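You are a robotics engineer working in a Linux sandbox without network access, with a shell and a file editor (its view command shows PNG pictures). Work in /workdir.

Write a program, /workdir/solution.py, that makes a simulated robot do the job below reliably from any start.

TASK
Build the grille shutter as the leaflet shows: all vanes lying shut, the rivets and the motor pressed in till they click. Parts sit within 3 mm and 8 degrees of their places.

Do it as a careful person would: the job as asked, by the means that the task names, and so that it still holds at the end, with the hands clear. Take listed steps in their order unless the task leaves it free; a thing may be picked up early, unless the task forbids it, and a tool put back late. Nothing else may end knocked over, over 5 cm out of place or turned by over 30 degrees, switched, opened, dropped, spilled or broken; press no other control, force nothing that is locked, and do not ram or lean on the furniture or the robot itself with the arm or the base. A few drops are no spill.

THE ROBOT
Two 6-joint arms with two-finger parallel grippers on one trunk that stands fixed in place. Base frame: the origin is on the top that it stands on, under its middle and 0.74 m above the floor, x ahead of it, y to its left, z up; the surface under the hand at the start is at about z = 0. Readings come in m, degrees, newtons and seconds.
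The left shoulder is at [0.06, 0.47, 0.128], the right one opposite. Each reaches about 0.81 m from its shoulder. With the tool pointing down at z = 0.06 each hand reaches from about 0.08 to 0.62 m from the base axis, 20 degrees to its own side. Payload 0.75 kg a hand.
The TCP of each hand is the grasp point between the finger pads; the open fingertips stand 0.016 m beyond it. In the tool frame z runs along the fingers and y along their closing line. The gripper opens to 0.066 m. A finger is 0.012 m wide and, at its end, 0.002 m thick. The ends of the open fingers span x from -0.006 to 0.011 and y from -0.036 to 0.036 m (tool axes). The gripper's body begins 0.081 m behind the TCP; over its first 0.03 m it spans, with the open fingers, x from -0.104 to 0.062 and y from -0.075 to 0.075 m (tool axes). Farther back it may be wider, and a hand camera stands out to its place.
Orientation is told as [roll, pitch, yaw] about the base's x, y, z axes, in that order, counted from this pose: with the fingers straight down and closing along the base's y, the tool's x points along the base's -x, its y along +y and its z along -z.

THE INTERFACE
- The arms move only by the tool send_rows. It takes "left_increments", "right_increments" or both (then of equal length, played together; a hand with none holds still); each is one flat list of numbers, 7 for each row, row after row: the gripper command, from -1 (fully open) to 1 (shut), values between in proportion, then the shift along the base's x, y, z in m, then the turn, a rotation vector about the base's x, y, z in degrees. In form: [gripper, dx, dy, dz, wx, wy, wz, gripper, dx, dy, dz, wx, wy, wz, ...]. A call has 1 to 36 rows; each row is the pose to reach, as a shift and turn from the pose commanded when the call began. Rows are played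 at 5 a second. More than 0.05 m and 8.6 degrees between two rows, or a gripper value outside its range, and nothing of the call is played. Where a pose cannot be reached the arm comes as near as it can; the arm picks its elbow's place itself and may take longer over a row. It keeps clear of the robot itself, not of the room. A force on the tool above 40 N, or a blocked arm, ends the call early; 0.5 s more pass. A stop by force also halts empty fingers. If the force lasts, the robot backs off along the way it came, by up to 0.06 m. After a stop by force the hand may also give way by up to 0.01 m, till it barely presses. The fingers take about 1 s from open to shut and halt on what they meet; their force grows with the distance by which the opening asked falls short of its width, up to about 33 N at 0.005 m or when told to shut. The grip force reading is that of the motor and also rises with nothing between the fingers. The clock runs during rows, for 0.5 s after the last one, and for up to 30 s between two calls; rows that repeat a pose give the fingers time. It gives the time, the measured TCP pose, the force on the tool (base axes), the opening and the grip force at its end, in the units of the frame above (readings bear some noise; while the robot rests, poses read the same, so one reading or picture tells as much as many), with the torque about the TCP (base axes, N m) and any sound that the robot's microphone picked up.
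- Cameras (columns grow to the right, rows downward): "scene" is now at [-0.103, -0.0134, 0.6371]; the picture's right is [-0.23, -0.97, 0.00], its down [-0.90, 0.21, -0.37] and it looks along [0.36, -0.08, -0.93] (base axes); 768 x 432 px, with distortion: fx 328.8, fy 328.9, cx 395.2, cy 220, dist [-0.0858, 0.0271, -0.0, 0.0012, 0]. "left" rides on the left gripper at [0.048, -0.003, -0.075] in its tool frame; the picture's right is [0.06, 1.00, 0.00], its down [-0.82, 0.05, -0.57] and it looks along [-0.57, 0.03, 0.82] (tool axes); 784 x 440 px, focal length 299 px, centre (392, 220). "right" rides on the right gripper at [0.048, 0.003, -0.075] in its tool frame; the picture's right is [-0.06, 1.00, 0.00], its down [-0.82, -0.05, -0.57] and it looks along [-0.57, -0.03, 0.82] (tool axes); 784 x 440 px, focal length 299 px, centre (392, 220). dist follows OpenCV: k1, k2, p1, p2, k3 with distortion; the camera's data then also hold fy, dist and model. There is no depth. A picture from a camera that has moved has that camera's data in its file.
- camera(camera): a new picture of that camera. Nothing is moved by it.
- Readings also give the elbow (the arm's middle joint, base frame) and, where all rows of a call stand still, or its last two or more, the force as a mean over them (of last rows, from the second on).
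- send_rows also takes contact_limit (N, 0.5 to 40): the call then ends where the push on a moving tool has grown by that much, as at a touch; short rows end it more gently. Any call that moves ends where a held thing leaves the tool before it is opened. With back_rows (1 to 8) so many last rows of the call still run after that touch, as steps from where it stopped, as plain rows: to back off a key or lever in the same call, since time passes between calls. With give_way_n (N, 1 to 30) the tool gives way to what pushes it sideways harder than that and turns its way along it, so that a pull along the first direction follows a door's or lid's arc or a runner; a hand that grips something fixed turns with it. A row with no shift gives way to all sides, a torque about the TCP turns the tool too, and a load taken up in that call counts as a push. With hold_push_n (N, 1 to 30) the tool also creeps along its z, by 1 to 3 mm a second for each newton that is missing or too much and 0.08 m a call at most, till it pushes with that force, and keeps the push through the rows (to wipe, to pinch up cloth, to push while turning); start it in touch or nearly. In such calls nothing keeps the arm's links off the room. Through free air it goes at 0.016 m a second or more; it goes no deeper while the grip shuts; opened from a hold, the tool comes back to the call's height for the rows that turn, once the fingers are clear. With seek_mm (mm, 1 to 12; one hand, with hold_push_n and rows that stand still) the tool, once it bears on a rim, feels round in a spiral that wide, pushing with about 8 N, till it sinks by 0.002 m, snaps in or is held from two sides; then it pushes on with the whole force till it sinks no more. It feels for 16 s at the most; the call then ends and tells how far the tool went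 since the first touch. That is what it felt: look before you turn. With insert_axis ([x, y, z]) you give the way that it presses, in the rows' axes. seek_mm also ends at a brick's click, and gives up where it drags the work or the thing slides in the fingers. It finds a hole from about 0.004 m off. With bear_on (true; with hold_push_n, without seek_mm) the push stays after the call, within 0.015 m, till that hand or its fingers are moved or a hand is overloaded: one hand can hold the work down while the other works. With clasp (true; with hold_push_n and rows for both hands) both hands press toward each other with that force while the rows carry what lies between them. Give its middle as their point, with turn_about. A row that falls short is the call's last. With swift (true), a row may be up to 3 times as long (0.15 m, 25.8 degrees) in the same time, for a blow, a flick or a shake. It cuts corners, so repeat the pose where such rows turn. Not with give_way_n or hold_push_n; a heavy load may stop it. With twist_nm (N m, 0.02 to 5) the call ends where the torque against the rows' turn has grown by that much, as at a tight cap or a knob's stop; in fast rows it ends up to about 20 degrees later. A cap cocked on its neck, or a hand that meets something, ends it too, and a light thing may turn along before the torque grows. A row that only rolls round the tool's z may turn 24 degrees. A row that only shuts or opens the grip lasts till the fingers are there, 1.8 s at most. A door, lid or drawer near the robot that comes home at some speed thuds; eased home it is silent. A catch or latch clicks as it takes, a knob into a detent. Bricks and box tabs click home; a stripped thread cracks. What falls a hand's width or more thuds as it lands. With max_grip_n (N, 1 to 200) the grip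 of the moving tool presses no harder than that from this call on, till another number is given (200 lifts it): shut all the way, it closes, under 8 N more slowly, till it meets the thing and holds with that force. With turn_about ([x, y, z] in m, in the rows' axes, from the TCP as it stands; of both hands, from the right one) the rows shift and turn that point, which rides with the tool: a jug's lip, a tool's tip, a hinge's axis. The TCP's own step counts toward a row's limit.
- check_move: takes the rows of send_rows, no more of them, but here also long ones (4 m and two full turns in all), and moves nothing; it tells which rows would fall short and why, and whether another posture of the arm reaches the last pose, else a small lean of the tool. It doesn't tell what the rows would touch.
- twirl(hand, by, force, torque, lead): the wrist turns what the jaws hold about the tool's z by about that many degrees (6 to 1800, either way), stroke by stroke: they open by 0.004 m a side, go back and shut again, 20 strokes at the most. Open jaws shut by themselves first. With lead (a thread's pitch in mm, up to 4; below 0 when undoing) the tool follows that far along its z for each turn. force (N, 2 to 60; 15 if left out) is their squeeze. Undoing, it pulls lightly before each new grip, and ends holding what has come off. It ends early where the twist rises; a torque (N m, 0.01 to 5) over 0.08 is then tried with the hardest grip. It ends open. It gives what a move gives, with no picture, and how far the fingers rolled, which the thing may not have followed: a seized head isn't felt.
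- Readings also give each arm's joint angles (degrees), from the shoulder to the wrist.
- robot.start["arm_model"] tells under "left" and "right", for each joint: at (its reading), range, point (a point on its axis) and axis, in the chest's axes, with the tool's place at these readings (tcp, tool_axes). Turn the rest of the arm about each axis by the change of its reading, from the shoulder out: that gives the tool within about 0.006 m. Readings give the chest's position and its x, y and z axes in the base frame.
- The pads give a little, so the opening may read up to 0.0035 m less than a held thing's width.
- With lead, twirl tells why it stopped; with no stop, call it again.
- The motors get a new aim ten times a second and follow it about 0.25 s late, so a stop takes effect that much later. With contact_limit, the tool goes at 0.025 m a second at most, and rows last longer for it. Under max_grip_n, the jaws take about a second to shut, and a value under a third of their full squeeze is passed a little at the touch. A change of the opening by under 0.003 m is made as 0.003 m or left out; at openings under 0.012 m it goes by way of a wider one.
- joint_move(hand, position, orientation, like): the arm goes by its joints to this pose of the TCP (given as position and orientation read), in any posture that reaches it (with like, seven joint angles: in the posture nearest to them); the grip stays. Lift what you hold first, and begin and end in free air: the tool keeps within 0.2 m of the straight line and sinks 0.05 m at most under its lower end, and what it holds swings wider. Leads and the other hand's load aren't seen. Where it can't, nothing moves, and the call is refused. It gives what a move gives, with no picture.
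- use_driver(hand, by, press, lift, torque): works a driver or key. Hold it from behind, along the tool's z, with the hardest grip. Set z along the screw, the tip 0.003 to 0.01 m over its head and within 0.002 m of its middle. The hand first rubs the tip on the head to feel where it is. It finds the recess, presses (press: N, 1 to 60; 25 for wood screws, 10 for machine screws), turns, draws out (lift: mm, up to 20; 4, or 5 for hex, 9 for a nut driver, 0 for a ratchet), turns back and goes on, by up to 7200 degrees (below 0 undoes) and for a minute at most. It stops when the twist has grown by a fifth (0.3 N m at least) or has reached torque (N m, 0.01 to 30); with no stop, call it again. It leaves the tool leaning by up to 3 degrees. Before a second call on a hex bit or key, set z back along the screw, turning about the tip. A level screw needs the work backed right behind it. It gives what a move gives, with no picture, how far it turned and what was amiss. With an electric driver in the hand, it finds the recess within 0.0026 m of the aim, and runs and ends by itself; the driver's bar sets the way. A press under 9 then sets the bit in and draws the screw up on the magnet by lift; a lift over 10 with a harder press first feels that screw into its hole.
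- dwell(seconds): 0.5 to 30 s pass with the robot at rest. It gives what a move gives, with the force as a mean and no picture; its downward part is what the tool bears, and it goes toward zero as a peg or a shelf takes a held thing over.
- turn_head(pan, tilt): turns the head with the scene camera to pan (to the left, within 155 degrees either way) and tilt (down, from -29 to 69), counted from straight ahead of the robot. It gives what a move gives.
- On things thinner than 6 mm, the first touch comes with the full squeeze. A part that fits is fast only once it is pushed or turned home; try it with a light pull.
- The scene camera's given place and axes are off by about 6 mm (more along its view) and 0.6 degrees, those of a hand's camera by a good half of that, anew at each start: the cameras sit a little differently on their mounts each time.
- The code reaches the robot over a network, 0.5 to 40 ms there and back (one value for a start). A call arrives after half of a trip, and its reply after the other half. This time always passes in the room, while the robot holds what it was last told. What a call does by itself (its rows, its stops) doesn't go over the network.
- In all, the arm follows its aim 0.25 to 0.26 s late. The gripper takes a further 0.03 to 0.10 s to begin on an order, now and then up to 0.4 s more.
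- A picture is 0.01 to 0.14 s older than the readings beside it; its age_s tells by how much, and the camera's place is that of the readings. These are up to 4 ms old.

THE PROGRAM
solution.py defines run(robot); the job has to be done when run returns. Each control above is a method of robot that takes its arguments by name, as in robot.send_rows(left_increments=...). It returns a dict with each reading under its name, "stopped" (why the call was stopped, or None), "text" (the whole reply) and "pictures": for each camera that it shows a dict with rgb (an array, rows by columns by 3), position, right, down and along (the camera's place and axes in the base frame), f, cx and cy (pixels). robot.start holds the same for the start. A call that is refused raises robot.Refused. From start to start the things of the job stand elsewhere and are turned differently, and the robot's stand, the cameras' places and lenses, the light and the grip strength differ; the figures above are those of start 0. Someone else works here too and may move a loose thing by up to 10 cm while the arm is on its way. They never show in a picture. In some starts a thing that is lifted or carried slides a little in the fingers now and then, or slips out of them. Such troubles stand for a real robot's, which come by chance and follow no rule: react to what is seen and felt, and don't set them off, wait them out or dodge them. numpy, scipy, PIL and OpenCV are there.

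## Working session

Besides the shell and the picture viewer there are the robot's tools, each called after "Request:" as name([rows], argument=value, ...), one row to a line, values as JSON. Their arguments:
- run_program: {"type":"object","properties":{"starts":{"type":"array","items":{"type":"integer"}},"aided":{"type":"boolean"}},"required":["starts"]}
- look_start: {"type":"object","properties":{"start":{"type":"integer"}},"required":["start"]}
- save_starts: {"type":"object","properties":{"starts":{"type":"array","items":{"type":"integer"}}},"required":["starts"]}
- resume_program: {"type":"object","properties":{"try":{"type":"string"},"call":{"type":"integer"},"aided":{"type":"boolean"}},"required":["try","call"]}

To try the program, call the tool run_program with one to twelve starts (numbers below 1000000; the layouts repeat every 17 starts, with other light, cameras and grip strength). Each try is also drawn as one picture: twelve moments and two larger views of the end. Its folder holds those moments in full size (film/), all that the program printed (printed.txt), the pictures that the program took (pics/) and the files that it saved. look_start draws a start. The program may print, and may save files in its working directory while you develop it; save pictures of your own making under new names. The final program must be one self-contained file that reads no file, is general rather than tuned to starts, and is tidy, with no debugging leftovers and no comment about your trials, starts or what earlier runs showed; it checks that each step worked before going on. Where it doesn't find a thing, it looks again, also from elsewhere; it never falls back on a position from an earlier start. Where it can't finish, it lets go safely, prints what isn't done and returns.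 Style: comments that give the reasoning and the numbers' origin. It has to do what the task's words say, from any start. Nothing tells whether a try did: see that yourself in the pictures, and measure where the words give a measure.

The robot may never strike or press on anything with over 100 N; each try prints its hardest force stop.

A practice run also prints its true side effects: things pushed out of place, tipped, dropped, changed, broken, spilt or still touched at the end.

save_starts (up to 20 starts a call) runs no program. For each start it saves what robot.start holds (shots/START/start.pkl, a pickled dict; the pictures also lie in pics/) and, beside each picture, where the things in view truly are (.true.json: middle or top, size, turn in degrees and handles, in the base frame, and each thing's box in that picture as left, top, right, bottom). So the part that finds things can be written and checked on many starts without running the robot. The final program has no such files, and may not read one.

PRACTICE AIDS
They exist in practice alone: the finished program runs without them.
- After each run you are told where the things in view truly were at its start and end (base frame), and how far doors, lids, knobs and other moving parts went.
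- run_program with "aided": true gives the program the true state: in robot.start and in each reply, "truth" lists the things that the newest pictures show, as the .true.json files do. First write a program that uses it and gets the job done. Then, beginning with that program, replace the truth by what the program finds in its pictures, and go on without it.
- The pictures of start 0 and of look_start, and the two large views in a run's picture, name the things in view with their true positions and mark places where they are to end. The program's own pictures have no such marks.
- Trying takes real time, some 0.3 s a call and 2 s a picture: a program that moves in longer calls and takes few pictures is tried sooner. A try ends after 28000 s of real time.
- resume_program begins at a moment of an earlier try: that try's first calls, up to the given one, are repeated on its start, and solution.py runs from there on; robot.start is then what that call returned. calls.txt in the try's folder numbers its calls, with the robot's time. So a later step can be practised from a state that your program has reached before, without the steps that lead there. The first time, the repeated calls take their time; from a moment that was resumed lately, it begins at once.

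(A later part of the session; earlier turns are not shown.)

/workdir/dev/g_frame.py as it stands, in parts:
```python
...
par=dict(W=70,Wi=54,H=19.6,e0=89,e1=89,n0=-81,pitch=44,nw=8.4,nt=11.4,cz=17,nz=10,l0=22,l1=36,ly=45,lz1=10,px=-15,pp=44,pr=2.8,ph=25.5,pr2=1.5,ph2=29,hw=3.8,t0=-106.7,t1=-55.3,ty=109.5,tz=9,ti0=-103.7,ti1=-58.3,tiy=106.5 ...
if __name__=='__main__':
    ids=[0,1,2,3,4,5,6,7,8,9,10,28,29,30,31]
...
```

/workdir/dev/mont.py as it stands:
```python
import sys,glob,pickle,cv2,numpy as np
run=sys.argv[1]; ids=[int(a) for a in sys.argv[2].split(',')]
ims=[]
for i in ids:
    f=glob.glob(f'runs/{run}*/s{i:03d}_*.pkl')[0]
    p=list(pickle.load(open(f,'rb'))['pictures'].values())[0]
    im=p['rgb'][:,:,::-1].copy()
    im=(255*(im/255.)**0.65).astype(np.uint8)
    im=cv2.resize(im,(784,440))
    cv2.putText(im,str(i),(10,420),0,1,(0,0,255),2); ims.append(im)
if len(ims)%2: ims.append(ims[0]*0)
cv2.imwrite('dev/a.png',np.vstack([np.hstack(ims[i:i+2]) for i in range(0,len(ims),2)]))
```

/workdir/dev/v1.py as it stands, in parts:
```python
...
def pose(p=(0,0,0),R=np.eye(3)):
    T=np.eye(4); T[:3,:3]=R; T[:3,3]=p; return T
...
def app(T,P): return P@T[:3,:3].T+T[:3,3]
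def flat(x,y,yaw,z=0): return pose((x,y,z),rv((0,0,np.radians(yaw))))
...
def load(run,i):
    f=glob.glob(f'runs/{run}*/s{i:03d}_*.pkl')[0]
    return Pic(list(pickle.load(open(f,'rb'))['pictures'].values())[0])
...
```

View /workdir/dev/a.png

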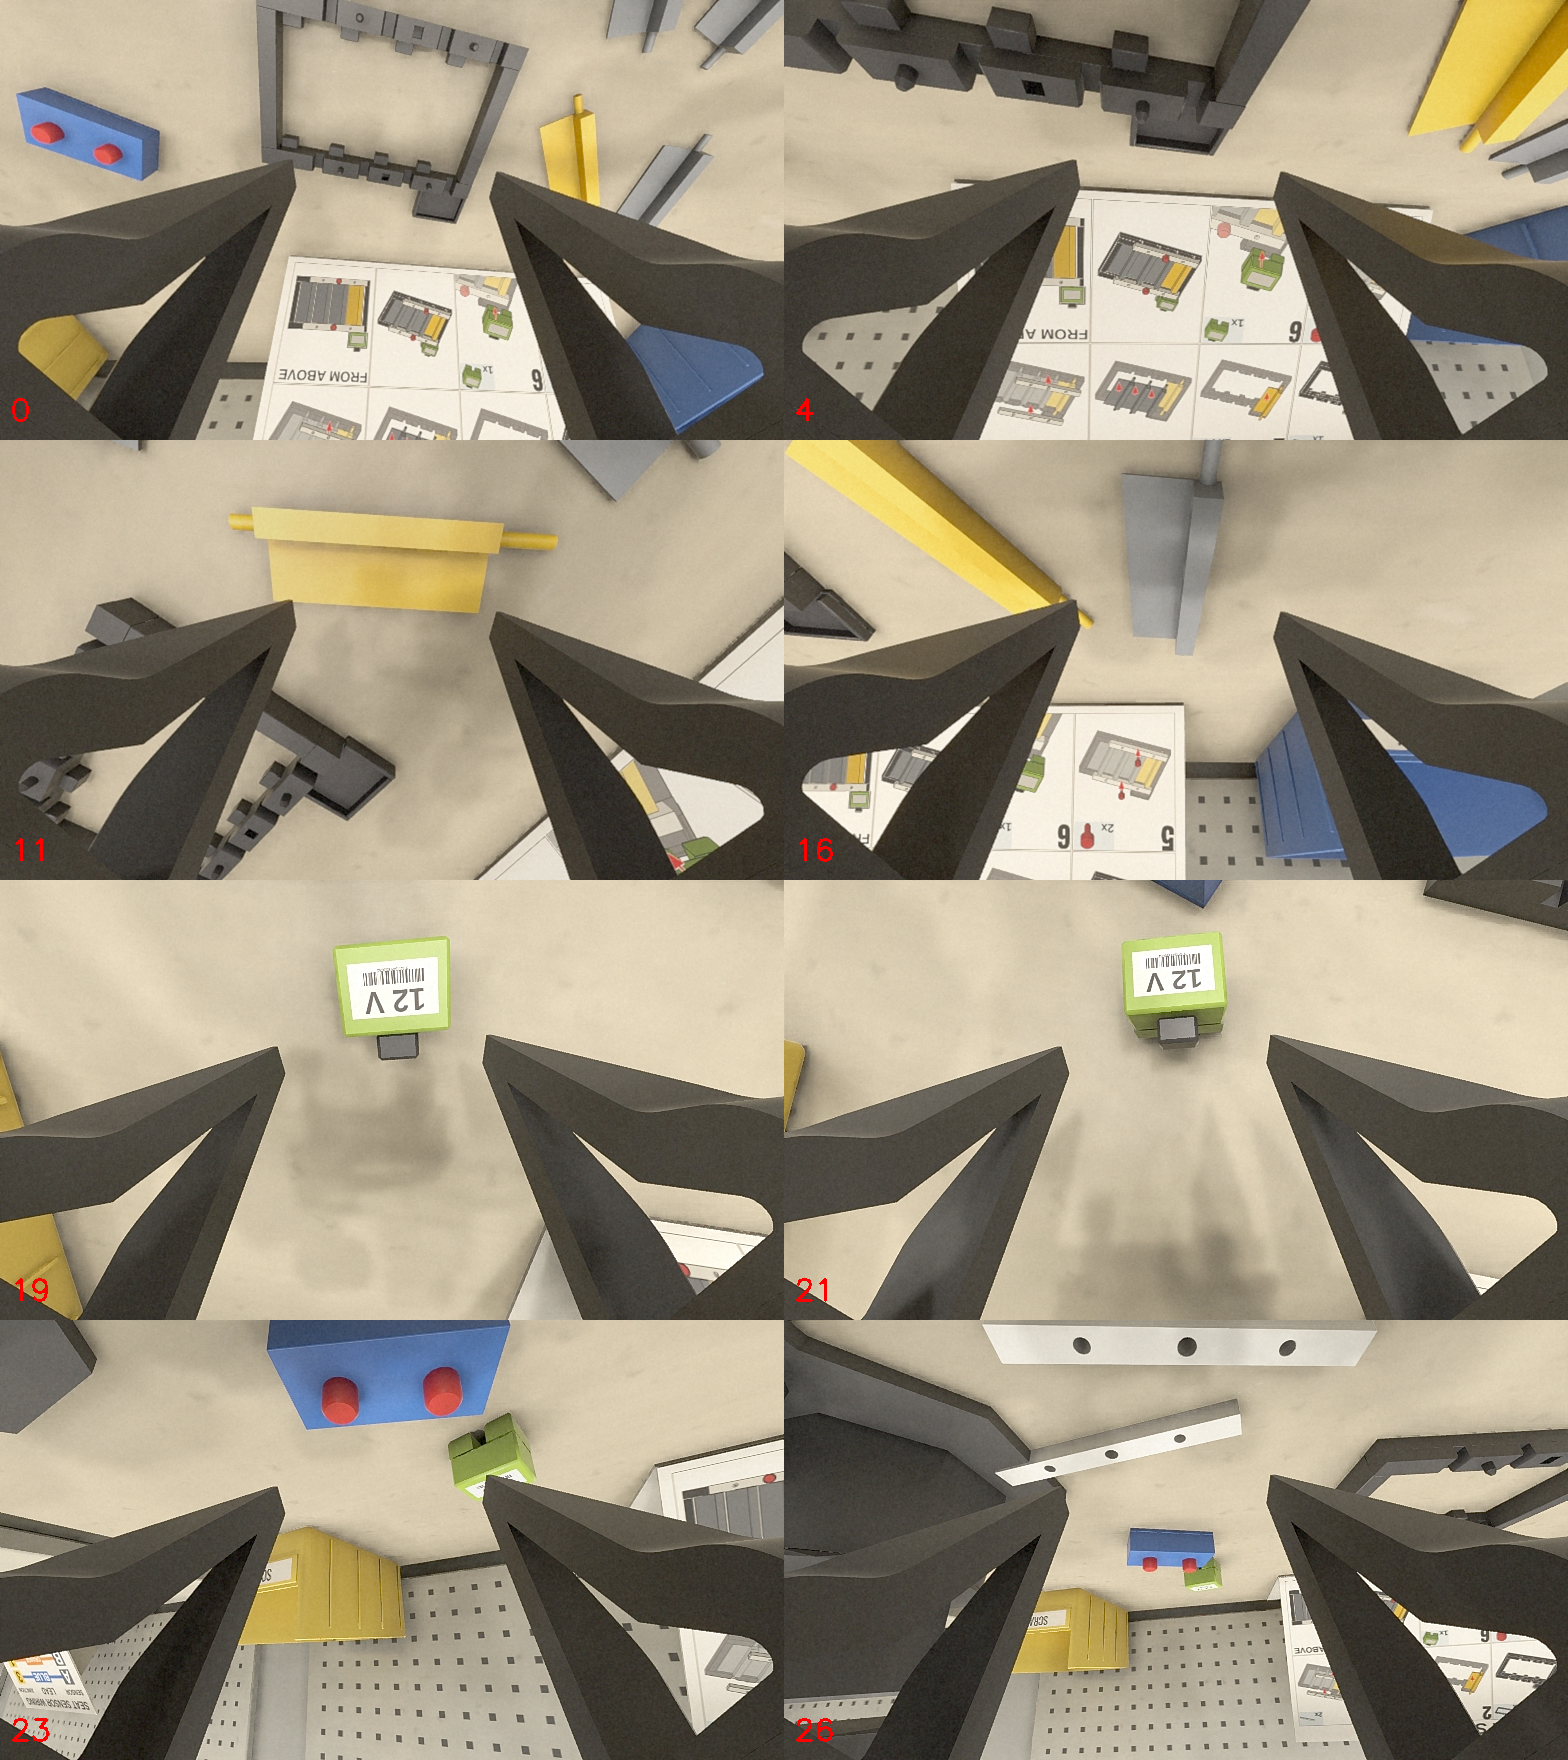

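```bash
cd /workdir && cat > dev/m2.py <<'E'
import cv2,numpy as np,sys
cam=sys.argv[1]; ids=eval(sys.argv[2])
ims=[cv2.resize(cv2.imread(f'shots/{i}/pics/000_{cam}.png'),(480,270),interpolation=cv2.INTER_AREA) for i in ids]
for i,im in zip(ids,ims): cv2.putText(im,str(i),(5,260),0,.7,(0,0,255),2)
while len(ims)%4: ims.append(ims[0]*0)
cv2.imwrite('dev/a.png',np.vstack([np.hstack(ims[i:i+4]) for i in range(0,len(ims),4)]))
E
python dev/m2.py scene "range(1,17)"; cat shots/0/pics/000_scene.true.json | head -60; python -c "
import pickle;s=pickle.load(open('shots/0/start.pkl','rb'));print(s.keys());print({k:v for k,v in s['pictures']['scene'].items() if k!='rgb'});print({k:v for k,v in s['pictures']['left'].items() if k!='rgb'});print(s['arm_model'])"
```

```text
{"time_s": 0.0, "things": [{"name": "shutter frame", "centre": [0.198, -0.048, 0.015], "size": [0.21, 0.18, 0.029], "yaw": -98.0, "tilt": 0, "foot_top_z": [0.0, 0.029], "box": [330, 164, 436, 245]}, {"name": "drive vane", "centre": [0.232, 0.151, 0.009], "size": [0.042, 0.152, 0.018], "yaw": -62.0, "tilt": 0, "foot_top_z": [0.0, 0.018], "box": [260, 184, 310, 237]}, {"name": "shutter vane", "centre": [0.253, 0.254, 0.009], "size": [0.042, 0.138, 0.018], "yaw": -95.0, "tilt": 0, "foot_top_z": [0.0, 0.018], "box": [223, 179, 248, 238]}, {"name": "shutter vane", "centre": [0.057, 0.142, 0.009], "size": [0.042, 0.138, 0.018], "yaw": -77.0, "tilt": 0, "foot_top_z": [0.0, 0.018], "box": [279, 256, 320, 323]}, {"name": "shutter vane", "centre": [0.06, 0.241, 0.009], "size": [0.042, 0.138, 0.018], "yaw": -112.0, "tilt": 0, "foot_top_z": [0.0, 0.018], "box": [226, 258, 268, 331]}, {"name": "keeper bar", "centre": [0.057, -0.314, 0.006], "size": [0.16, 0.016, 0.012], "yaw": -84.0, "tilt": 0, "foot_top_z": [0.0, 0.012], "box":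 [486, 219, 561, 252]}, {"name": "keeper bar", "centre": [-0.001, -0.259, 0.006], "size": [0.16, 0.016, 0.012], "yaw": -102.0, "tilt": 0, "foot_top_z": [0.0, 0.012], "box": [466, 263, 550, 274]}, {"name": "push rivet", "centre": [0.227, -0.286, 0.022], "size": [0.016, 0.016, 0.032], "yaw": -112.0, "tilt": 0, "foot_top_z": [0.006, 0.038], "box": [483, 156, 491, 165]}, {"name": "push rivet", "centre": [0.211, -0.327, 0.022], "size": [0.016, 0.016, 0.032], "yaw": -112.0, "tilt": 0, "foot_top_z": [0.006, 0.038], "box": [503, 159, 512, 168]}, {"name": "shutter motor", "centre": [0.32, -0.275, 0.018], "size": [0.044, 0.046, 0.036], "yaw": -75.0, "tilt": 0, "foot_top_z": [0.0, 0.036], "box": [455, 118, 483, 145]}, {"name": "leaflet", "centre": [0.472, 0.051, 0.133], "size": [0.42, 0.193, 0.265], "yaw": -93.0, "tilt": 0, "foot_top_z": [0.0, 0.265], "box": [180, -14, 411, 156]}, {"name": "rivet holder", "centre": [0.219, -0.306, 0.013], "size": [0.09, 0.045, 0.026], "yaw": -112.0, "tilt": 0, "foot_top_z": [0.0, 0.026], "box": [472, 152, 518, 181]}, {"name": "parts bin", "centre": [0.49, 0.45, 0.063], "size": [0.15, 0.235, 0.125], "yaw": -93.0, "tilt": 0, "foot_top_z": [0.0, 0.125], "handles": [[0.375, 0.456, 0.065]], "box": [70, 55, 190, 182]}]}dict_keys(['stopped', 'text', 'time', 'left_position', 'left_orientation', 'left_force', 'left_moment', 'left_grip_width', 'left_grasp_force', 'left_joint angles', 'left_elbow', 'right_position', 'right_orientation', 'right_force', 'right_moment', 'right_grip_width', 'right_grasp_force', 'right_joint angles', 'right_elbow', 'chest position', 'chest axes', 'head pan, tilt', 'pictures', 'arm_model'])
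{'position': array([-0.103 , -0.0134,  0.6371]), 'right': array([-0.2283, -0.9736,  0.    ]), 'down': array([-0.9048,  0.2122, -0.3691]), 'along': array([ 0.3593, -0.0843, -0.9294]), 'f': 328.8, 'cx': 395.2, 'cy': 220.0, 'fy': 328.9, 'dist': array([-0.0858,  0.0271, -0.    ,  0.0012,  0.    ]), 'model': 'radial', 'age_s': 0.033}
{'position': array([0.2884, 0.1043, 0.2859]), 'right': array([-0.0544,  0.9984,  0.0156]), 'down': array([0.8246, 0.0361, 0.5644]), 'along': array([ 0.5629,  0.0436, -0.8253]), 'f': 298.8, 'cx': 392.0, 'cy': 220.0, 'age_s': 0.033}
{'left': {'at': [52.66, 20.52, 0.0, 65.16, 0.11, 95.56, 52.27], 'range': [[-175.0, 175.0], [-104.0, 70.0], [0.0, 0.0], [2.0, 178.0], [-175.0, 175.0], [-105.0, 126.0], [-175.0, 175.0]], 'point': [[0.06, 0.47, -0.048], [0.06, 0.47, 0.0], [0.06, 0.47, 0.0], [0.1576, 0.342, 0.2601], [0.2786, 0.1835, 0.2752], [0.339, 0.1042, 0.2827], [0.3375, 0.1059, 0.178]], 'axis': [[0.0, 0.0, -1.0], [0.7951, 0.6065, 0.0], [0.0, 0.0, 0.0], [0.7951, 0.6065, 0.0], [-0.6048, 0.7928, -0.0752], [0.7952, 0.6064, -0.0019], [0.0148, -0.0162, 0.9998]], 'slides': [False, False, False, False, False, False, False], 'tcp': [0.3362, 0.1074, 0.083], 'tool_axes': [[-0.9999, 0.0061, 0.0141], [0.0064, 0.9999, 0.0161], [-0.014, 0.0162, -0.9998]]}, 'right': {'at': [50.14, 6.53, 0.0, 74.32, 0.02, 100.16, 49.9], 'range': [[-175.0, 175.0], [-104.0, 70.0], [0.0, 0.0], [2.0, 178.0], [-175.0, 175.0], [-105.0, 126.0], [-175.0, 175.0]], 'point': [[0.06, -0.47, -0.048], [0.06, -0.47, 0.0], [0.06, -0.47, 0.0], [0.1198, -0.3984, 0.2913], [0.2464, -0.2468, 0.3231], [0.3096, -0.171, 0.339], [0.3084, -0.1724, 0.2343]], 'axis': [[0.0, 0.0, 1.0], [-0.7676, 0.6409, 0.0], [0.0, 0.0, 0.0], [-0.7676, 0.6409, 0.0], [0.6328, 0.7579, 0.159], [-0.7677, 0.6409, 0.0004], [-0.0116, -0.0133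, -0.9998]], 'slides': [False, False, False, False, False, False, False], 'tcp': [0.3074, -0.1737, 0.1393], 'tool_axes': [[-0.9999, -0.0034, 0.0109], [-0.0035, 0.9999, -0.0133], [-0.0108, -0.0133, -0.9999]]}}
```

View /workdir/dev/a.png

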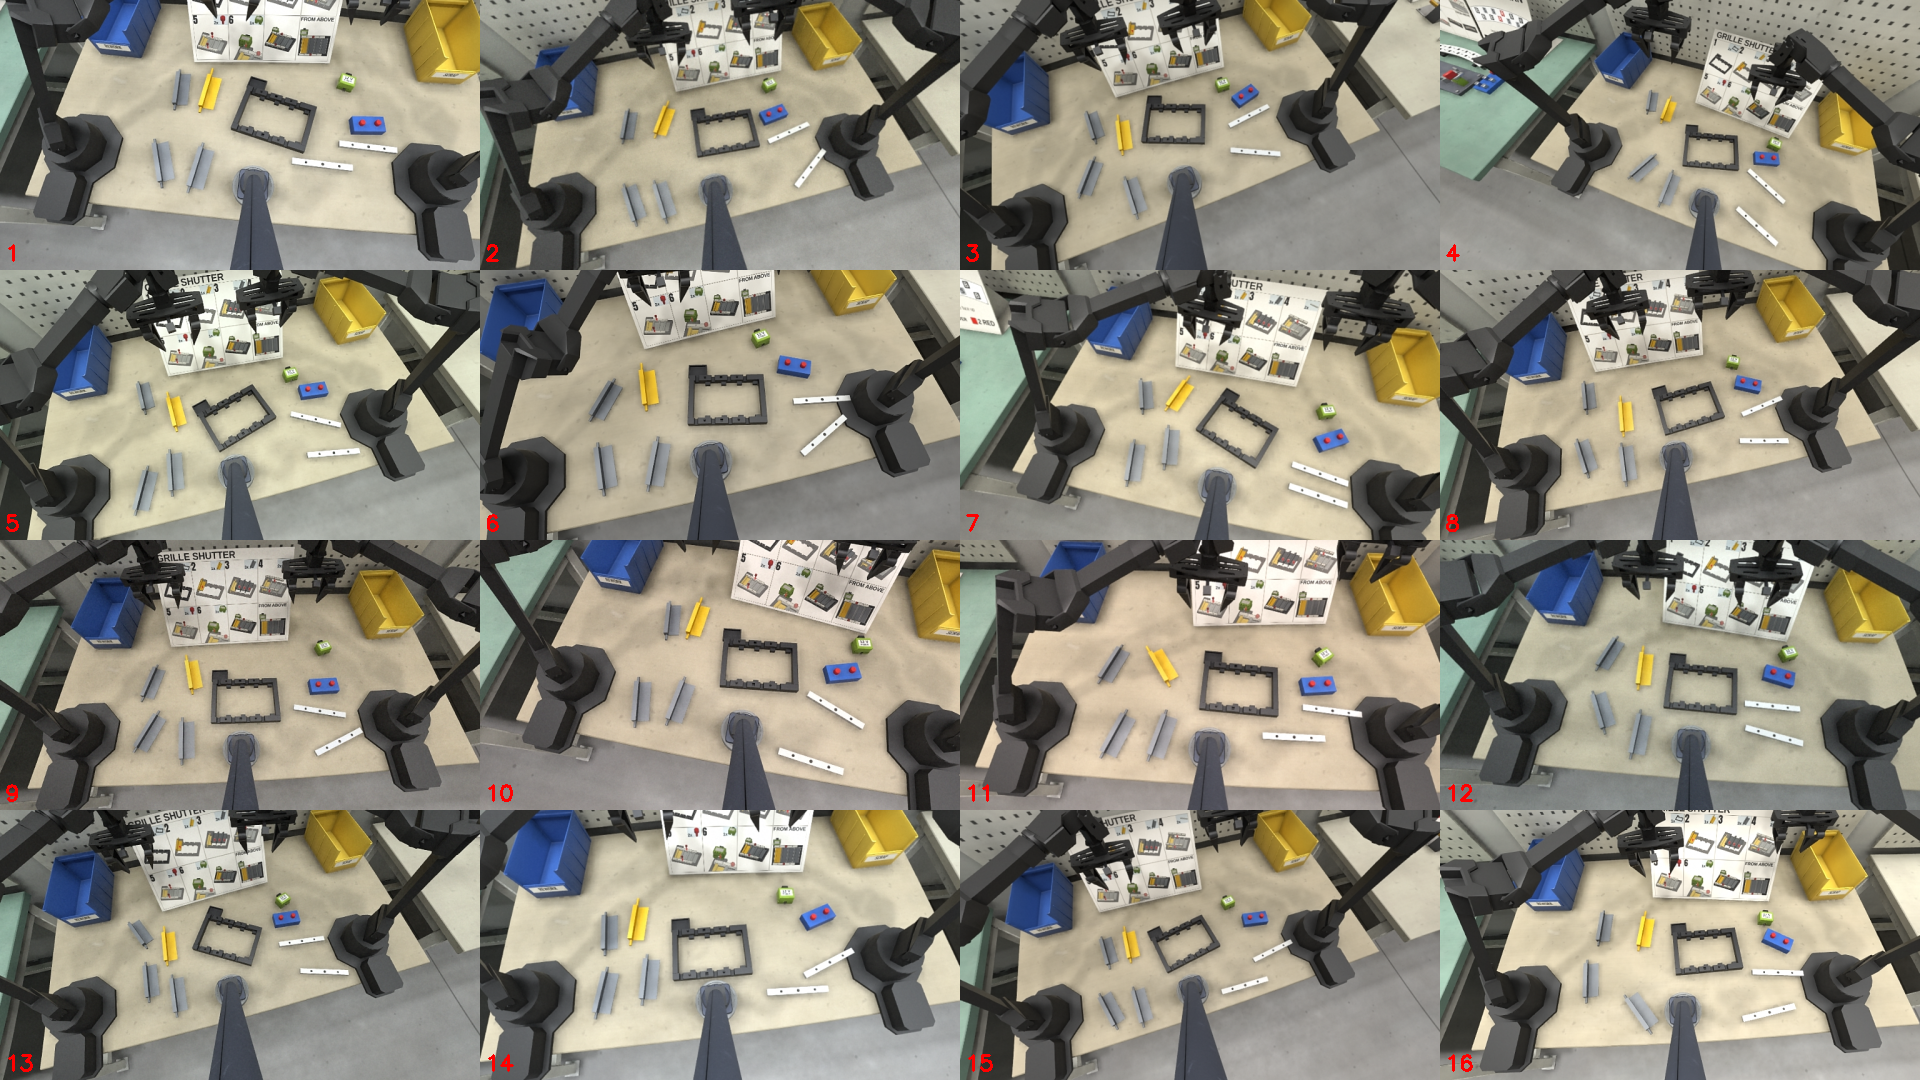

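```bash
cd /workdir && python dev/mont.py 005_start0 0,1,2,3,4,5 && sed -n '/^def run/,$p' runs/009_start14/solution.py | head -70
```

```text
def run(robot):
    R=Rig(robot); rng=np.random.default_rng(1)
    R.go('left',[0.25,0.32,0.25],[0,0,0])
    R.go('left',[0.1,0.2,0.2],[0,-55,-90]); R.go('right',[0.2,-0.1,0.1],[0,0,0]); R.snap('left')
    R.go('right',[0.2,-0.1,0.1],[0,0,90]); R.snap('left')
    R.go('left',[0.25,0.32,0.25],[0,0,0])
    h='right'; C=Chain(robot.start,h)
    def chk(pts):
        p0,Q0=R.cmd[h]
        r=robot.check_move(right_increments=[float(v) for p,o in pts for v in [0.5,*(np.array(p)-p0),*Rot.from_matrix(rpy(o)@Q0.T).as_rotvec(degrees=True)]])
        print(pts[0],pts[-1][0],r['text'][:230])
    for o in ([0,0,90],[0,0,0]):
        R.go(h,[.15,0,.08],o)
        chk([([round(.13-.005*k,3),0,.04],o) for k in range(20)])
    R.go(h,[.15,-.25,.1],[0,0,90]); R.go(h,[0,-.25,.1],[0,0,90])
    chk([([0,round(-.2+.005*k,3),.02],[0,0,90]) for k in range(20)])
    chk([([0.06,round(-.26-.005*k,3),.02],[0,0,90]) for k in range(26)])
    chk([([0.06,round(-.26-.005*k,3),.08],[0,0,90]) for k in range(26)])
    R.go(h,[.15,-.25,.1],[0,0,90])
    p=np.array([.2,-.05,.08]); o=[0,0,0]
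    R.go(h,p,o,hold=2); G=TT(p,rpy(o))
    def now():
        T=TT(*R.pose(h)); return T,C.ik(T,np.radians(R.last[h+'_joint angles'])[[0,1,3,4,5,6]])
    out={}
    for mode in 'ABCD':
        out[mode]=[]
        for k in range(6):
            G=TT(p+rng.uniform(-.005,.005,3),rpy(o)); qg=C.ik(G,now()[1]); E=[]; side=np.zeros(6)
            for it in range(12):
                T,q=now(); qc=C.ik(TT(*R.cmd[h]),q); e=qg-q; db=np.radians([.3,.6,.45,.1,.15,.25])
                if mode=='A': Ts=[C.fk(qc+.8*e)]
                if mode=='B':
                    s=np.where(abs(e)>np.radians([.04,.06,.1,.15,.15,.3]),np.sign(e),0)
                    Ts=[C.fk(qc+.7*e+.5*db*(s-side))]; side=s
                if mode=='C':
                    a=db*np.array([1,-1,1,1,1,1])*1.1; Ts=[C.fk(qc+.7*e+a*x) for x in (1,-1,1,-1,.9,-.8,.7,-.6,0)]
                if mode=='D':
                    a=db*np.array([1,-1,1,1,1,1])*.7; Ts=[C.fk(qc+.7*e+a*x) for x in (1,-1,1,-1,0)]
                rows(R,h,Ts,mode); E.append((now()[0]-G)[:3,3]*1e3)
            out[mode].append(E)
    pickle.dump(out,open('log.pkl','wb'))
```

View /workdir/dev/a.png

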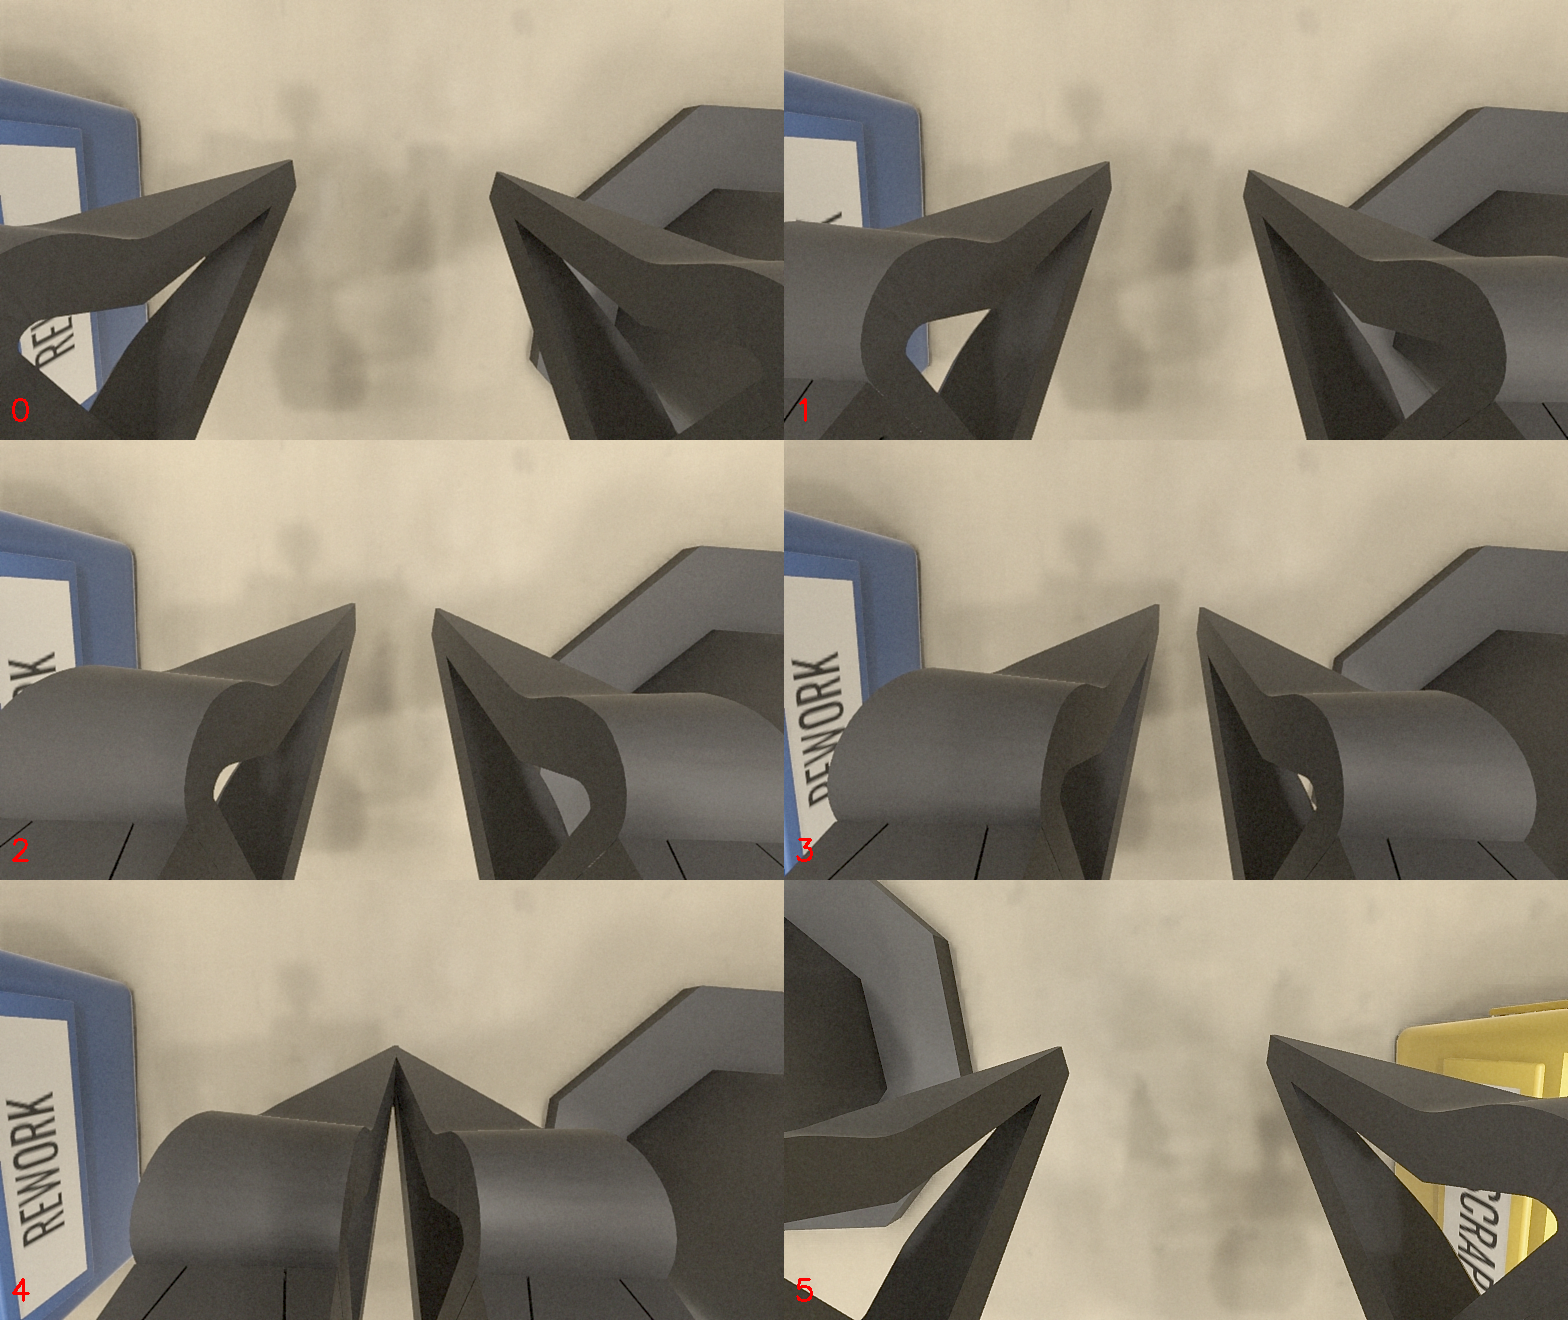

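Request:
save_starts(starts=[17,18,19,20,21,22,23,24,25,26,27,28,29,30,31,32,33,34,35,36])

```text
shots/17: start.pkl, pics/000_scene.true.json, pics/000_right.true.json, pics/000_left.true.json
shots/18: start.pkl, pics/000_scene.true.json, pics/000_right.true.json, pics/000_left.true.json
shots/19: start.pkl, pics/000_scene.true.json, pics/000_right.true.json, pics/000_left.true.json
shots/20: start.pkl, pics/000_scene.true.json, pics/000_right.true.json, pics/000_left.true.json
shots/21: start.pkl, pics/000_scene.true.json, pics/000_right.true.json, pics/000_left.true.json
shots/22: start.pkl, pics/000_scene.true.json, pics/000_right.true.json, pics/000_left.true.json
shots/23: start.pkl, pics/000_scene.true.json, pics/000_right.true.json, pics/000_left.true.json
shots/24: start.pkl, pics/000_scene.true.json, pics/000_right.true.json, pics/000_left.true.json
shots/25: start.pkl, pics/000_scene.true.json, pics/000_right.true.json, pics/000_left.true.json
shots/26: start.pkl, pics/000_scene.true.json, pics/000_right.true.json, pics/000_left.true.json
shots/27: start.pkl, pics/000_scene.true.json, pics/000_right.true.json, pics/000_left.true.json
shots/28: start.pkl, pics/000_scene.true.json, pics/000_right.true.json, pics/000_left.true.json
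shots/29: start.pkl, pics/000_scene.true.json, pics/000_right.true.json, pics/000_left.true.json
shots/30: start.pkl, pics/000_scene.true.json, pics/000_right.true.json, pics/000_left.true.json
shots/31: start.pkl, pics/000_scene.true.json, pics/000_right.true.json, pics/000_left.true.json
shots/32: start.pkl, pics/000_scene.true.json, pics/000_right.true.json, pics/000_left.true.json
shots/33: start.pkl, pics/000_scene.true.json, pics/000_right.true.json, pics/000_left.true.json
shots/34: start.pkl, pics/000_scene.true.json, pics/000_right.true.json, pics/000_left.true.json
shots/35: start.pkl, pics/000_scene.true.json, pics/000_right.true.json, pics/000_left.true.json
shots/36: start.pkl, pics/000_scene.true.json, pics/000_right.true.json, pics/000_left.true.json
```

```bash
cd /workdir && cat > dev/c1.py <<'E'
import sys; sys.path.insert(0,'dev')
from v1 import *
def topview(p,z=.008,res=.002):
    xs=np.arange(.42,-.13,-res); ys=np.arange(.46,-.46,-res)
    P=np.stack([*np.meshgrid(xs,ys,indexing='ij'),np.full((len(xs),len(ys)),z)],-1)
    C=(P-p['position'])@np.c_[p['right'],p['down'],p['along']]
    K=np.array([[p['f'],0,p['cx']-.5],[0,p['fy'],p['cy']-.5],[0,0,1]])
    U=cv2.projectPoints(C.reshape(-1,3),np.zeros(3),np.zeros(3),K,np.array(p['dist']))[0].reshape(len(xs),len(ys),2).astype(np.float32)
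    return cv2.remap(p['rgb'],U[...,0],U[...,1],cv2.INTER_LINEAR)
def feat(im):
    L=np.log(cv2.GaussianBlur(im.astype(np.float32),(0,0),.7)+8)
    F=np.dstack([L.mean(2),L[...,0]-L[...,1],L[...,2]-(L[...,0]+L[...,1])/2])
    f=F.reshape(-1,3); f=f[f[:,0]>np.percentile(f[:,0],40)]; m=np.median(f,0)
    for r in(.1,.05,.05): m=np.median(f[np.hypot(*(f-m)[:,1:].T)<r],0)
    return F-m,m
if __name__=='__main__':
  import matplotlib; matplotlib.use('Agg'); import matplotlib.pyplot as plt
  fig,ax=plt.subplots(4,6,figsize=(20,12))
  ims=[]
  for i in range(37):
    p=pickle.load(open(f'shots/{i}/start.pkl','rb'))['pictures']['scene']
    im=topview(p); F,m=feat(im); print(i,p['model'],p['rgb'].shape,m.round(2),end=' | ')
    if i in(2,12,14,16,20,27): ims.append(im[35:245,50:-50])
  ims+=[load('004',i).rgb[:160] for i in(0,4,16,21,23,26)]
  for k,im in enumerate(ims):
    F,m=feat(im); f=F.reshape(-1,3)[::3]; c=im.reshape(-1,3)[::3]/255
    a=ax[k//6*2,k%6]; a.scatter(f[:,2],f[:,1],c=c,s=2); a.set_xlim(-1.5,1.3);a.set_ylim(-.6,1.3); a.grid()
    a=ax[k//6*2+1,k%6]; a.set_facecolor('#fdf'); a.scatter(f[:,2],f[:,0],c=c,s=2); a.set_xlim(-.4,.6);a.set_ylim(-2,.5); a.grid()
  plt.tight_layout(); plt.savefig('dev/a.png',dpi=90)
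E
python dev/c1.py
```

```text
Traceback (most recent call last):
  File "/workdir/dev/c1.py", line 17, in <module>
    import matplotlib; matplotlib.use('Agg'); import matplotlib.pyplot as plt
    ^^^^^^^^^^^^^^^^^
ModuleNotFoundError: No module named 'matplotlib'
```

View /workdir/dev/a.png

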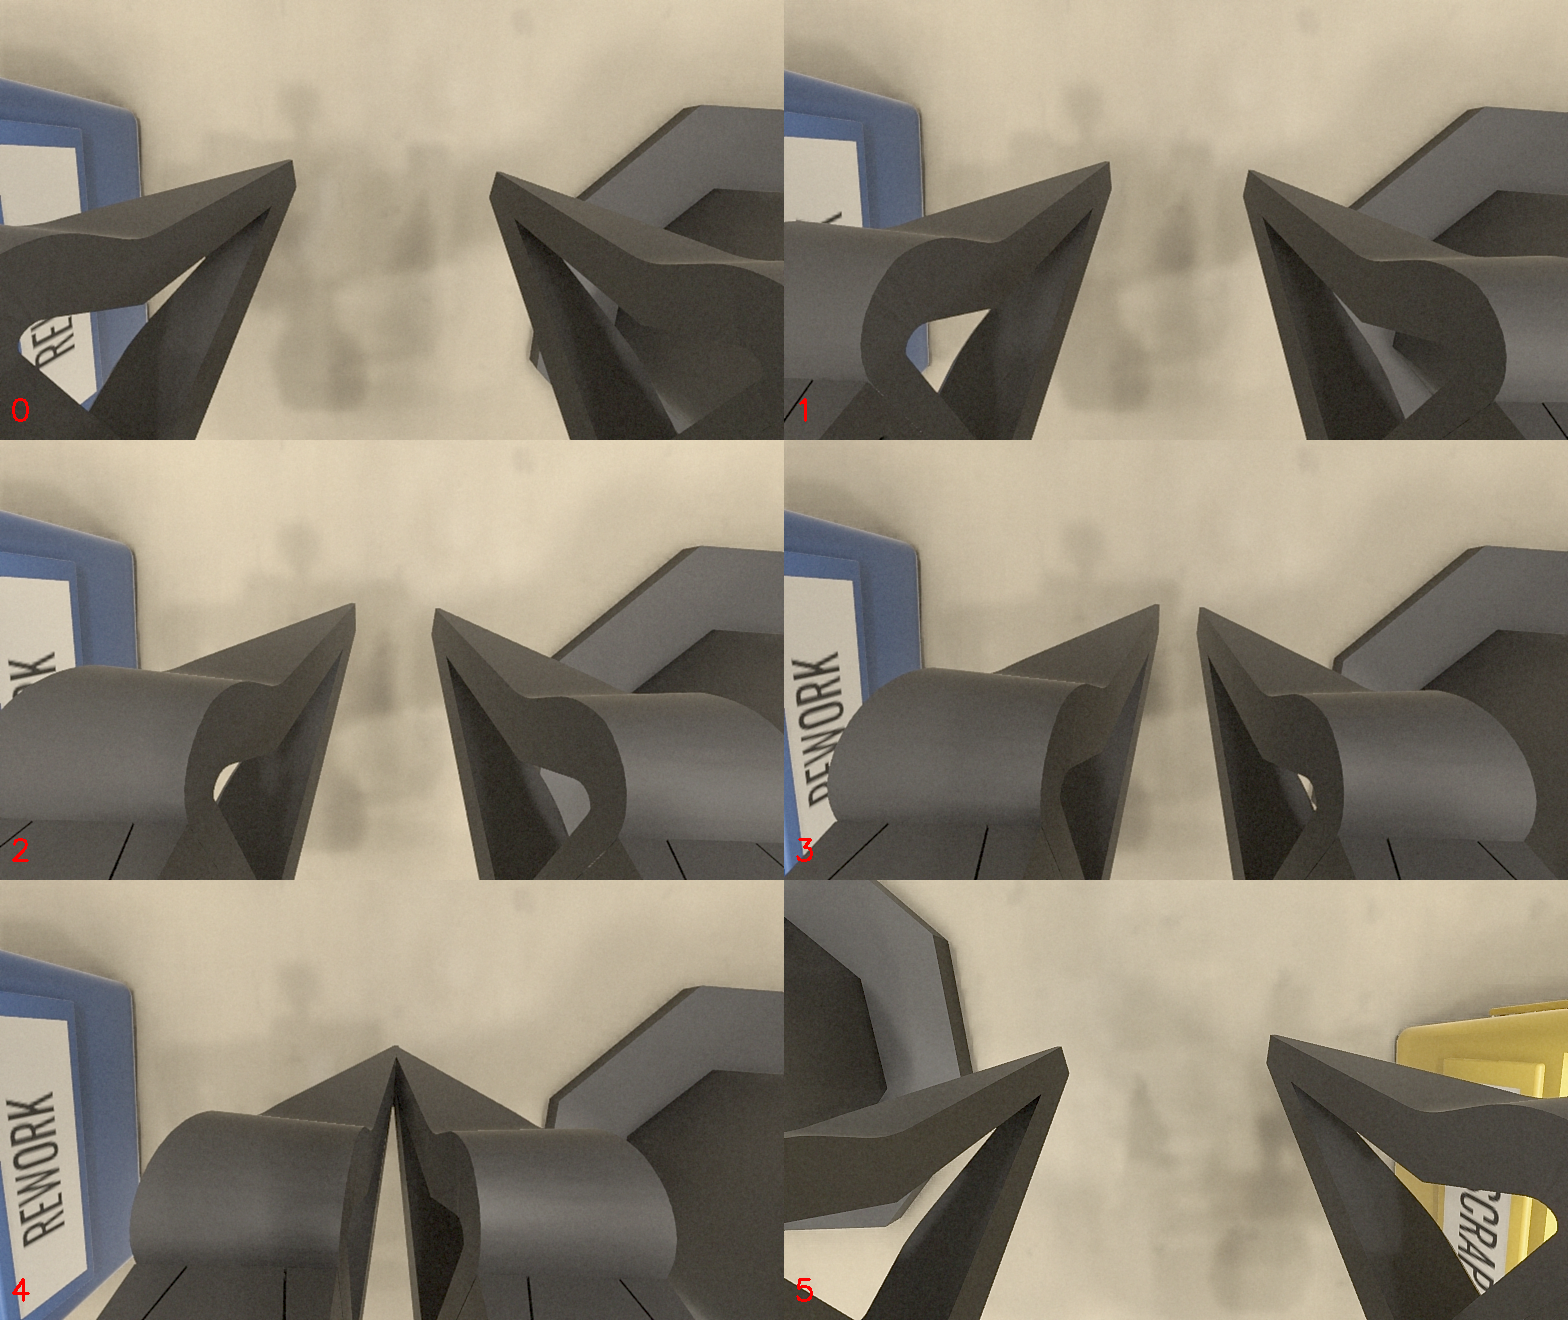

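```bash
cd /workdir && python - <<'E'
s=open('dev/c1.py').read()
s=s[:s.index("if __name__")]+'''if __name__=='__main__':
  ims=[];ms=[];mod=set()
  for i in range(37):
    p=pickle.load(open(f'shots/{i}/start.pkl','rb'))['pictures']['scene']
    im=topview(p); F,m=feat(im); mod.add((p['model'],p['rgb'].shape,len(p['dist']))); ms.append(m)
    if i in(2,12,14,20): ims.append(im[35:245,50:-50])
  print(mod,np.min(ms,0),np.max(ms,0))
  ims+=[np.vstack([load('004',i).rgb[:160] for i in ii]) for ii in((0,4),(16,11),(21,23),(26,))]
  def sc(x,y,c,xr,yr,g):
    o=np.full((250,360,3),(255,225,255),np.uint8); X=lambda v:np.clip((v-xr[0])/(xr[1]-xr[0])*360,0,359).astype(int); Y=lambda v:np.clip((yr[1]-v)/(yr[1]-yr[0])*250,0,249).astype(int)
    o[:,X(np.arange(-2,2,g))]=200; o[Y(np.arange(-2,2,.5))]=200; o[Y(y),X(x)]=c[:,::-1]; o[:,X(np.zeros(1))]=0;o[Y(np.zeros(1))]=0; o[:,:2]=(0,0,255);o[:2]=(0,0,255); return o
  T=[]
  for im in ims:
    F,m=feat(im); f=F.reshape(-1,3); c=im.reshape(-1,3)
    T.append(np.vstack([sc(f[:,2],f[:,1],c,(-1.5,1.5),(-.5,1.5),.5),sc(f[:,2],f[:,0],c,(-.4,.6),(-2,.5),.1)]))
  cv2.imwrite('dev/a.png',np.vstack([np.hstack(T[:4]),np.hstack(T[4:])]))
'''
open('dev/c1.py','w').write(s)
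E
python dev/c1.py
```

```text
{('radial', (432, 768, 3), 5)} [ 5.1068144e+00  4.7917366e-03 -2.6895285e-01] [ 5.363965    0.12362528 -0.10054588]
```

View /workdir/dev/a.png

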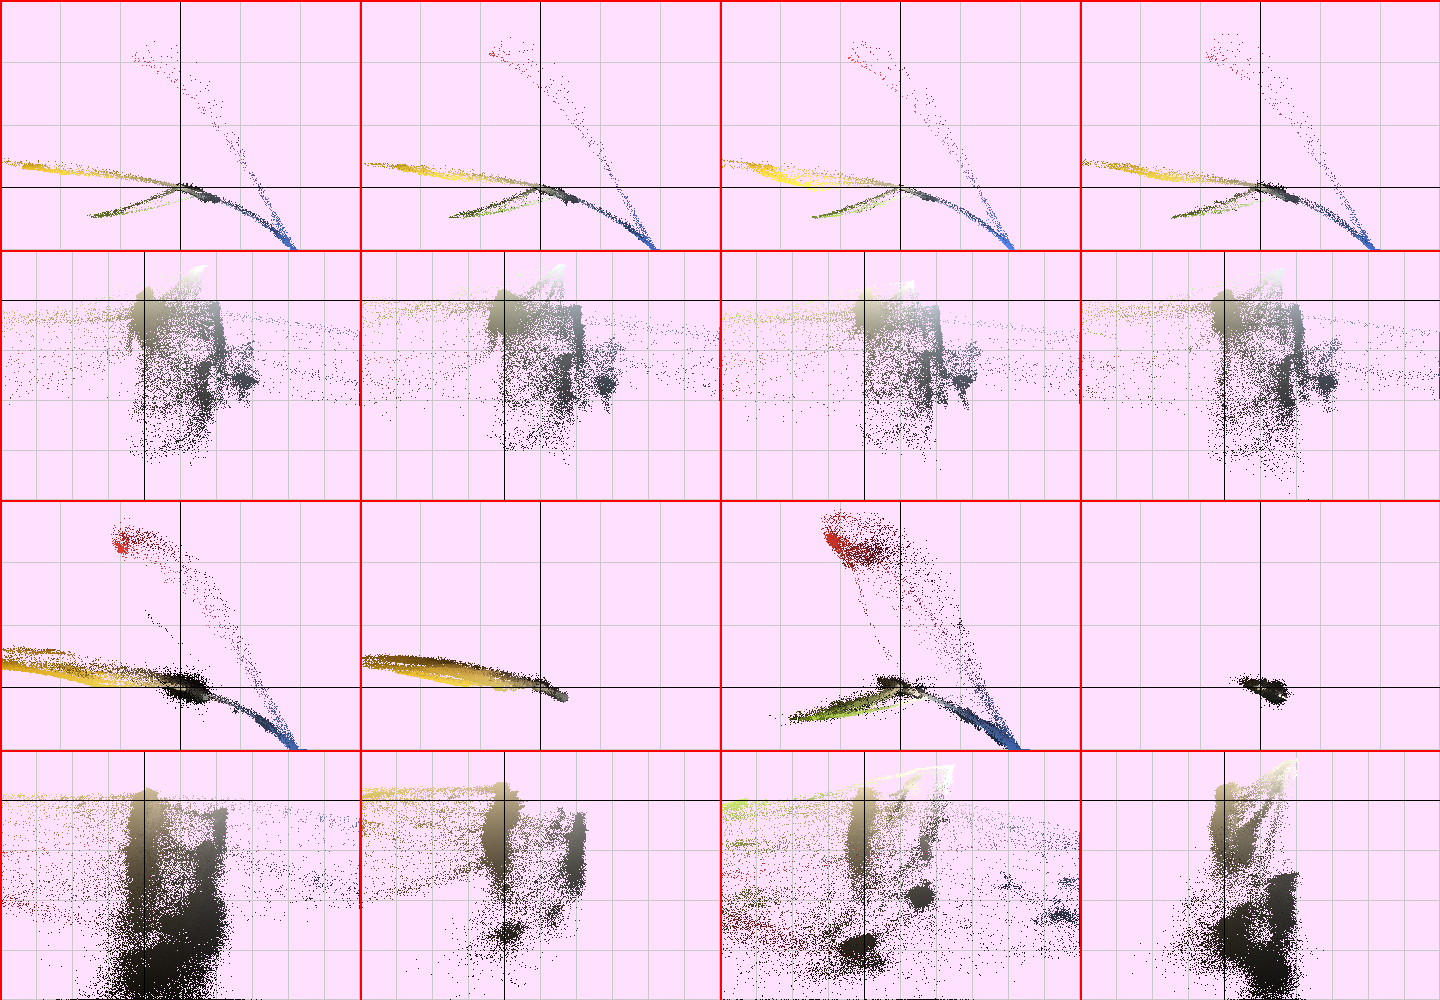

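```bash
cd /workdir && cat > dev/r1.py <<'E'
import sys,json; sys.path.insert(0,'dev')
from v1 import *
m=pickle.load(open('shots/0/start.pkl','rb'))['arm_model']['left']; P=np.array(m['point']); print(np.linalg.norm(P[3]-P[1]),np.linalg.norm(P[5]-P[3]),np.linalg.norm(m['tcp']-P[5]), np.degrees(np.arccos((P[3]-P[1])@(P[5]-P[3])/np.linalg.norm(P[3]-P[1])/np.linalg.norm(P[5]-P[3]))),m['at'][3])
for i in list(range(17))+[17,18,34]:
    th=json.load(open(f'shots/{i}/pics/000_scene.true.json'))['things']; f=[t for t in th if t['name']=='shutter frame'][0]
    F=flat(*f['centre'][:2],f['yaw'])@pose((.002,-.0197,0))
    def d(x,y): p=app(F,np.array([x,y,0])/1000)[:2]; return '%3.0f/%3.0f'%(np.linalg.norm(p-(.06,.47))*1e3,np.linalg.norm(p-(.06,-.47))*1e3)
    print(i,F[:2,3].round(3),f['yaw'],'v2',d(7,-12),'v3',d(51,-12),'far',d(-15,62),'near',d(-15,-62),app(F,np.array([-.015,-.062,0]))[:2].round(3),'motor',d(-81,88),[t['centre'][:2] for t in th if t['name']=='leaflet'])
E
python dev/r1.py
```

```text
0.3058786851024438 0.29994259450768246 0.19974526277236213 53.92715257129918 65.16
0 [ 0.178 -0.047] -98.0 v2 533/431 v3 575/387 far 542/466 near 497/450 [ 0.119 -0.024] motor 499/536 [[0.472, 0.051]]
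1 [ 0.198 -0.044] -104.0 v2 533/440 v3 572/396 far 553/471 near 491/463 [ 0.142 -0.015] motor 518/541 [[0.484, 0.012]]
2 [ 0.187 -0.072] -93.0 v2 560/408 v3 603/365 far 563/452 near 528/421 [ 0.126 -0.054] motor 515/523 [[0.495, -0.14]]
3 [ 0.203 -0.032] -112.0 v2 521/454 v3 557/411 far 552/475 near 474/483 [0.151 0.005] motor 526/543 [[0.47, -0.078]]
4 [0.199 0.034] -75.0 v2 464/511 v3 508/473 far 450/569 near 444/508 [0.136 0.032] motor 392/638 [[0.478, -0.051]]
5 [ 0.174 -0.041] -72.0 v2 532/432 v3 575/395 far 506/492 near 518/427 [ 0.11  -0.046] motor 442/560 [[0.472, -0.054]]
6 [ 0.158 -0.074] -101.0 v2 555/400 v3 597/356 far 565/430 near 519/424 [ 0.1   -0.048] motor 521/500 [[0.486, -0.071]]
7 [ 0.179 -0.03 ] -113.0 v2 513/451 v3 550/407 far 542/466 near 467/483 [0.128 0.008] motor 515/533 [[0.471, 0.005]]
8 [ 0.161 -0.072] -84.0 v2 557/400 v3 601/359 far 545/449 near 535/408 [ 0.097 -0.064] motor 487/520 [[0.469, 0.037]]
9 [ 0.151 -0.018] -91.0 v2 501/453 v3 544/409 far 498/491 near 473/469 [ 0.09  -0.002] motor 446/562 [[0.468, 0.028]]
10 [ 0.191 -0.019] -84.0 v2 511/459 v3 555/418 far 505/509 near 485/464 [ 0.127 -0.011] motor 451/580 [[0.472, -0.123]]
11 [ 0.169 -0.075] -93.0 v2 560/401 v3 603/357 far 560/442 near 529/416 [ 0.108 -0.057] motor 510/513 [[0.486, -0.135]]
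12 [ 0.169 -0.021] -92.0 v2 507/453 v3 550/409 far 508/492 near 477/468 [ 0.108 -0.004] motor 459/563 [[0.475, -0.1]]
13 [ 0.182 -0.027] -121.0 v2 508/457 v3 541/415 far 547/462 near 458/494 [0.137 0.018] motor 530/525 [[0.467, -0.016]]
14 [0.136 0.001] -92.0 v2 480/469 v3 524/425 far 477/503 near 452/488 [0.075 0.018] motor 426/573 [[0.487, -0.112]]
15 [ 0.174 -0.023] -79.0 v2 512/450 v3 556/410 far 497/504 near 492/453 [ 0.11 -0.02] motor 437/574 [[0.494, 0.054]]
16 [ 0.187 -0.083] -87.0 v2 572/397 v3 616/356 far 567/447 near 545/404 [ 0.125 -0.071] motor 513/517 [[0.488, -0.127]]
17 [ 0.178 -0.047] -98.0 v2 533/431 v3 575/387 far 542/466 near 497/450 [ 0.119 -0.024] motor 499/536 [[0.472, 0.051]]
18 [ 0.198 -0.044] -104.0 v2 533/440 v3 572/396 far 553/471 near 491/463 [ 0.142 -0.015] motor 518/541 [[0.484, 0.012]]
34 [ 0.178 -0.047] -98.0 v2 533/431 v3 575/387 far 542/466 near 497/450 [ 0.119 -0.024] motor 499/536 [[0.472, 0.051]]
```

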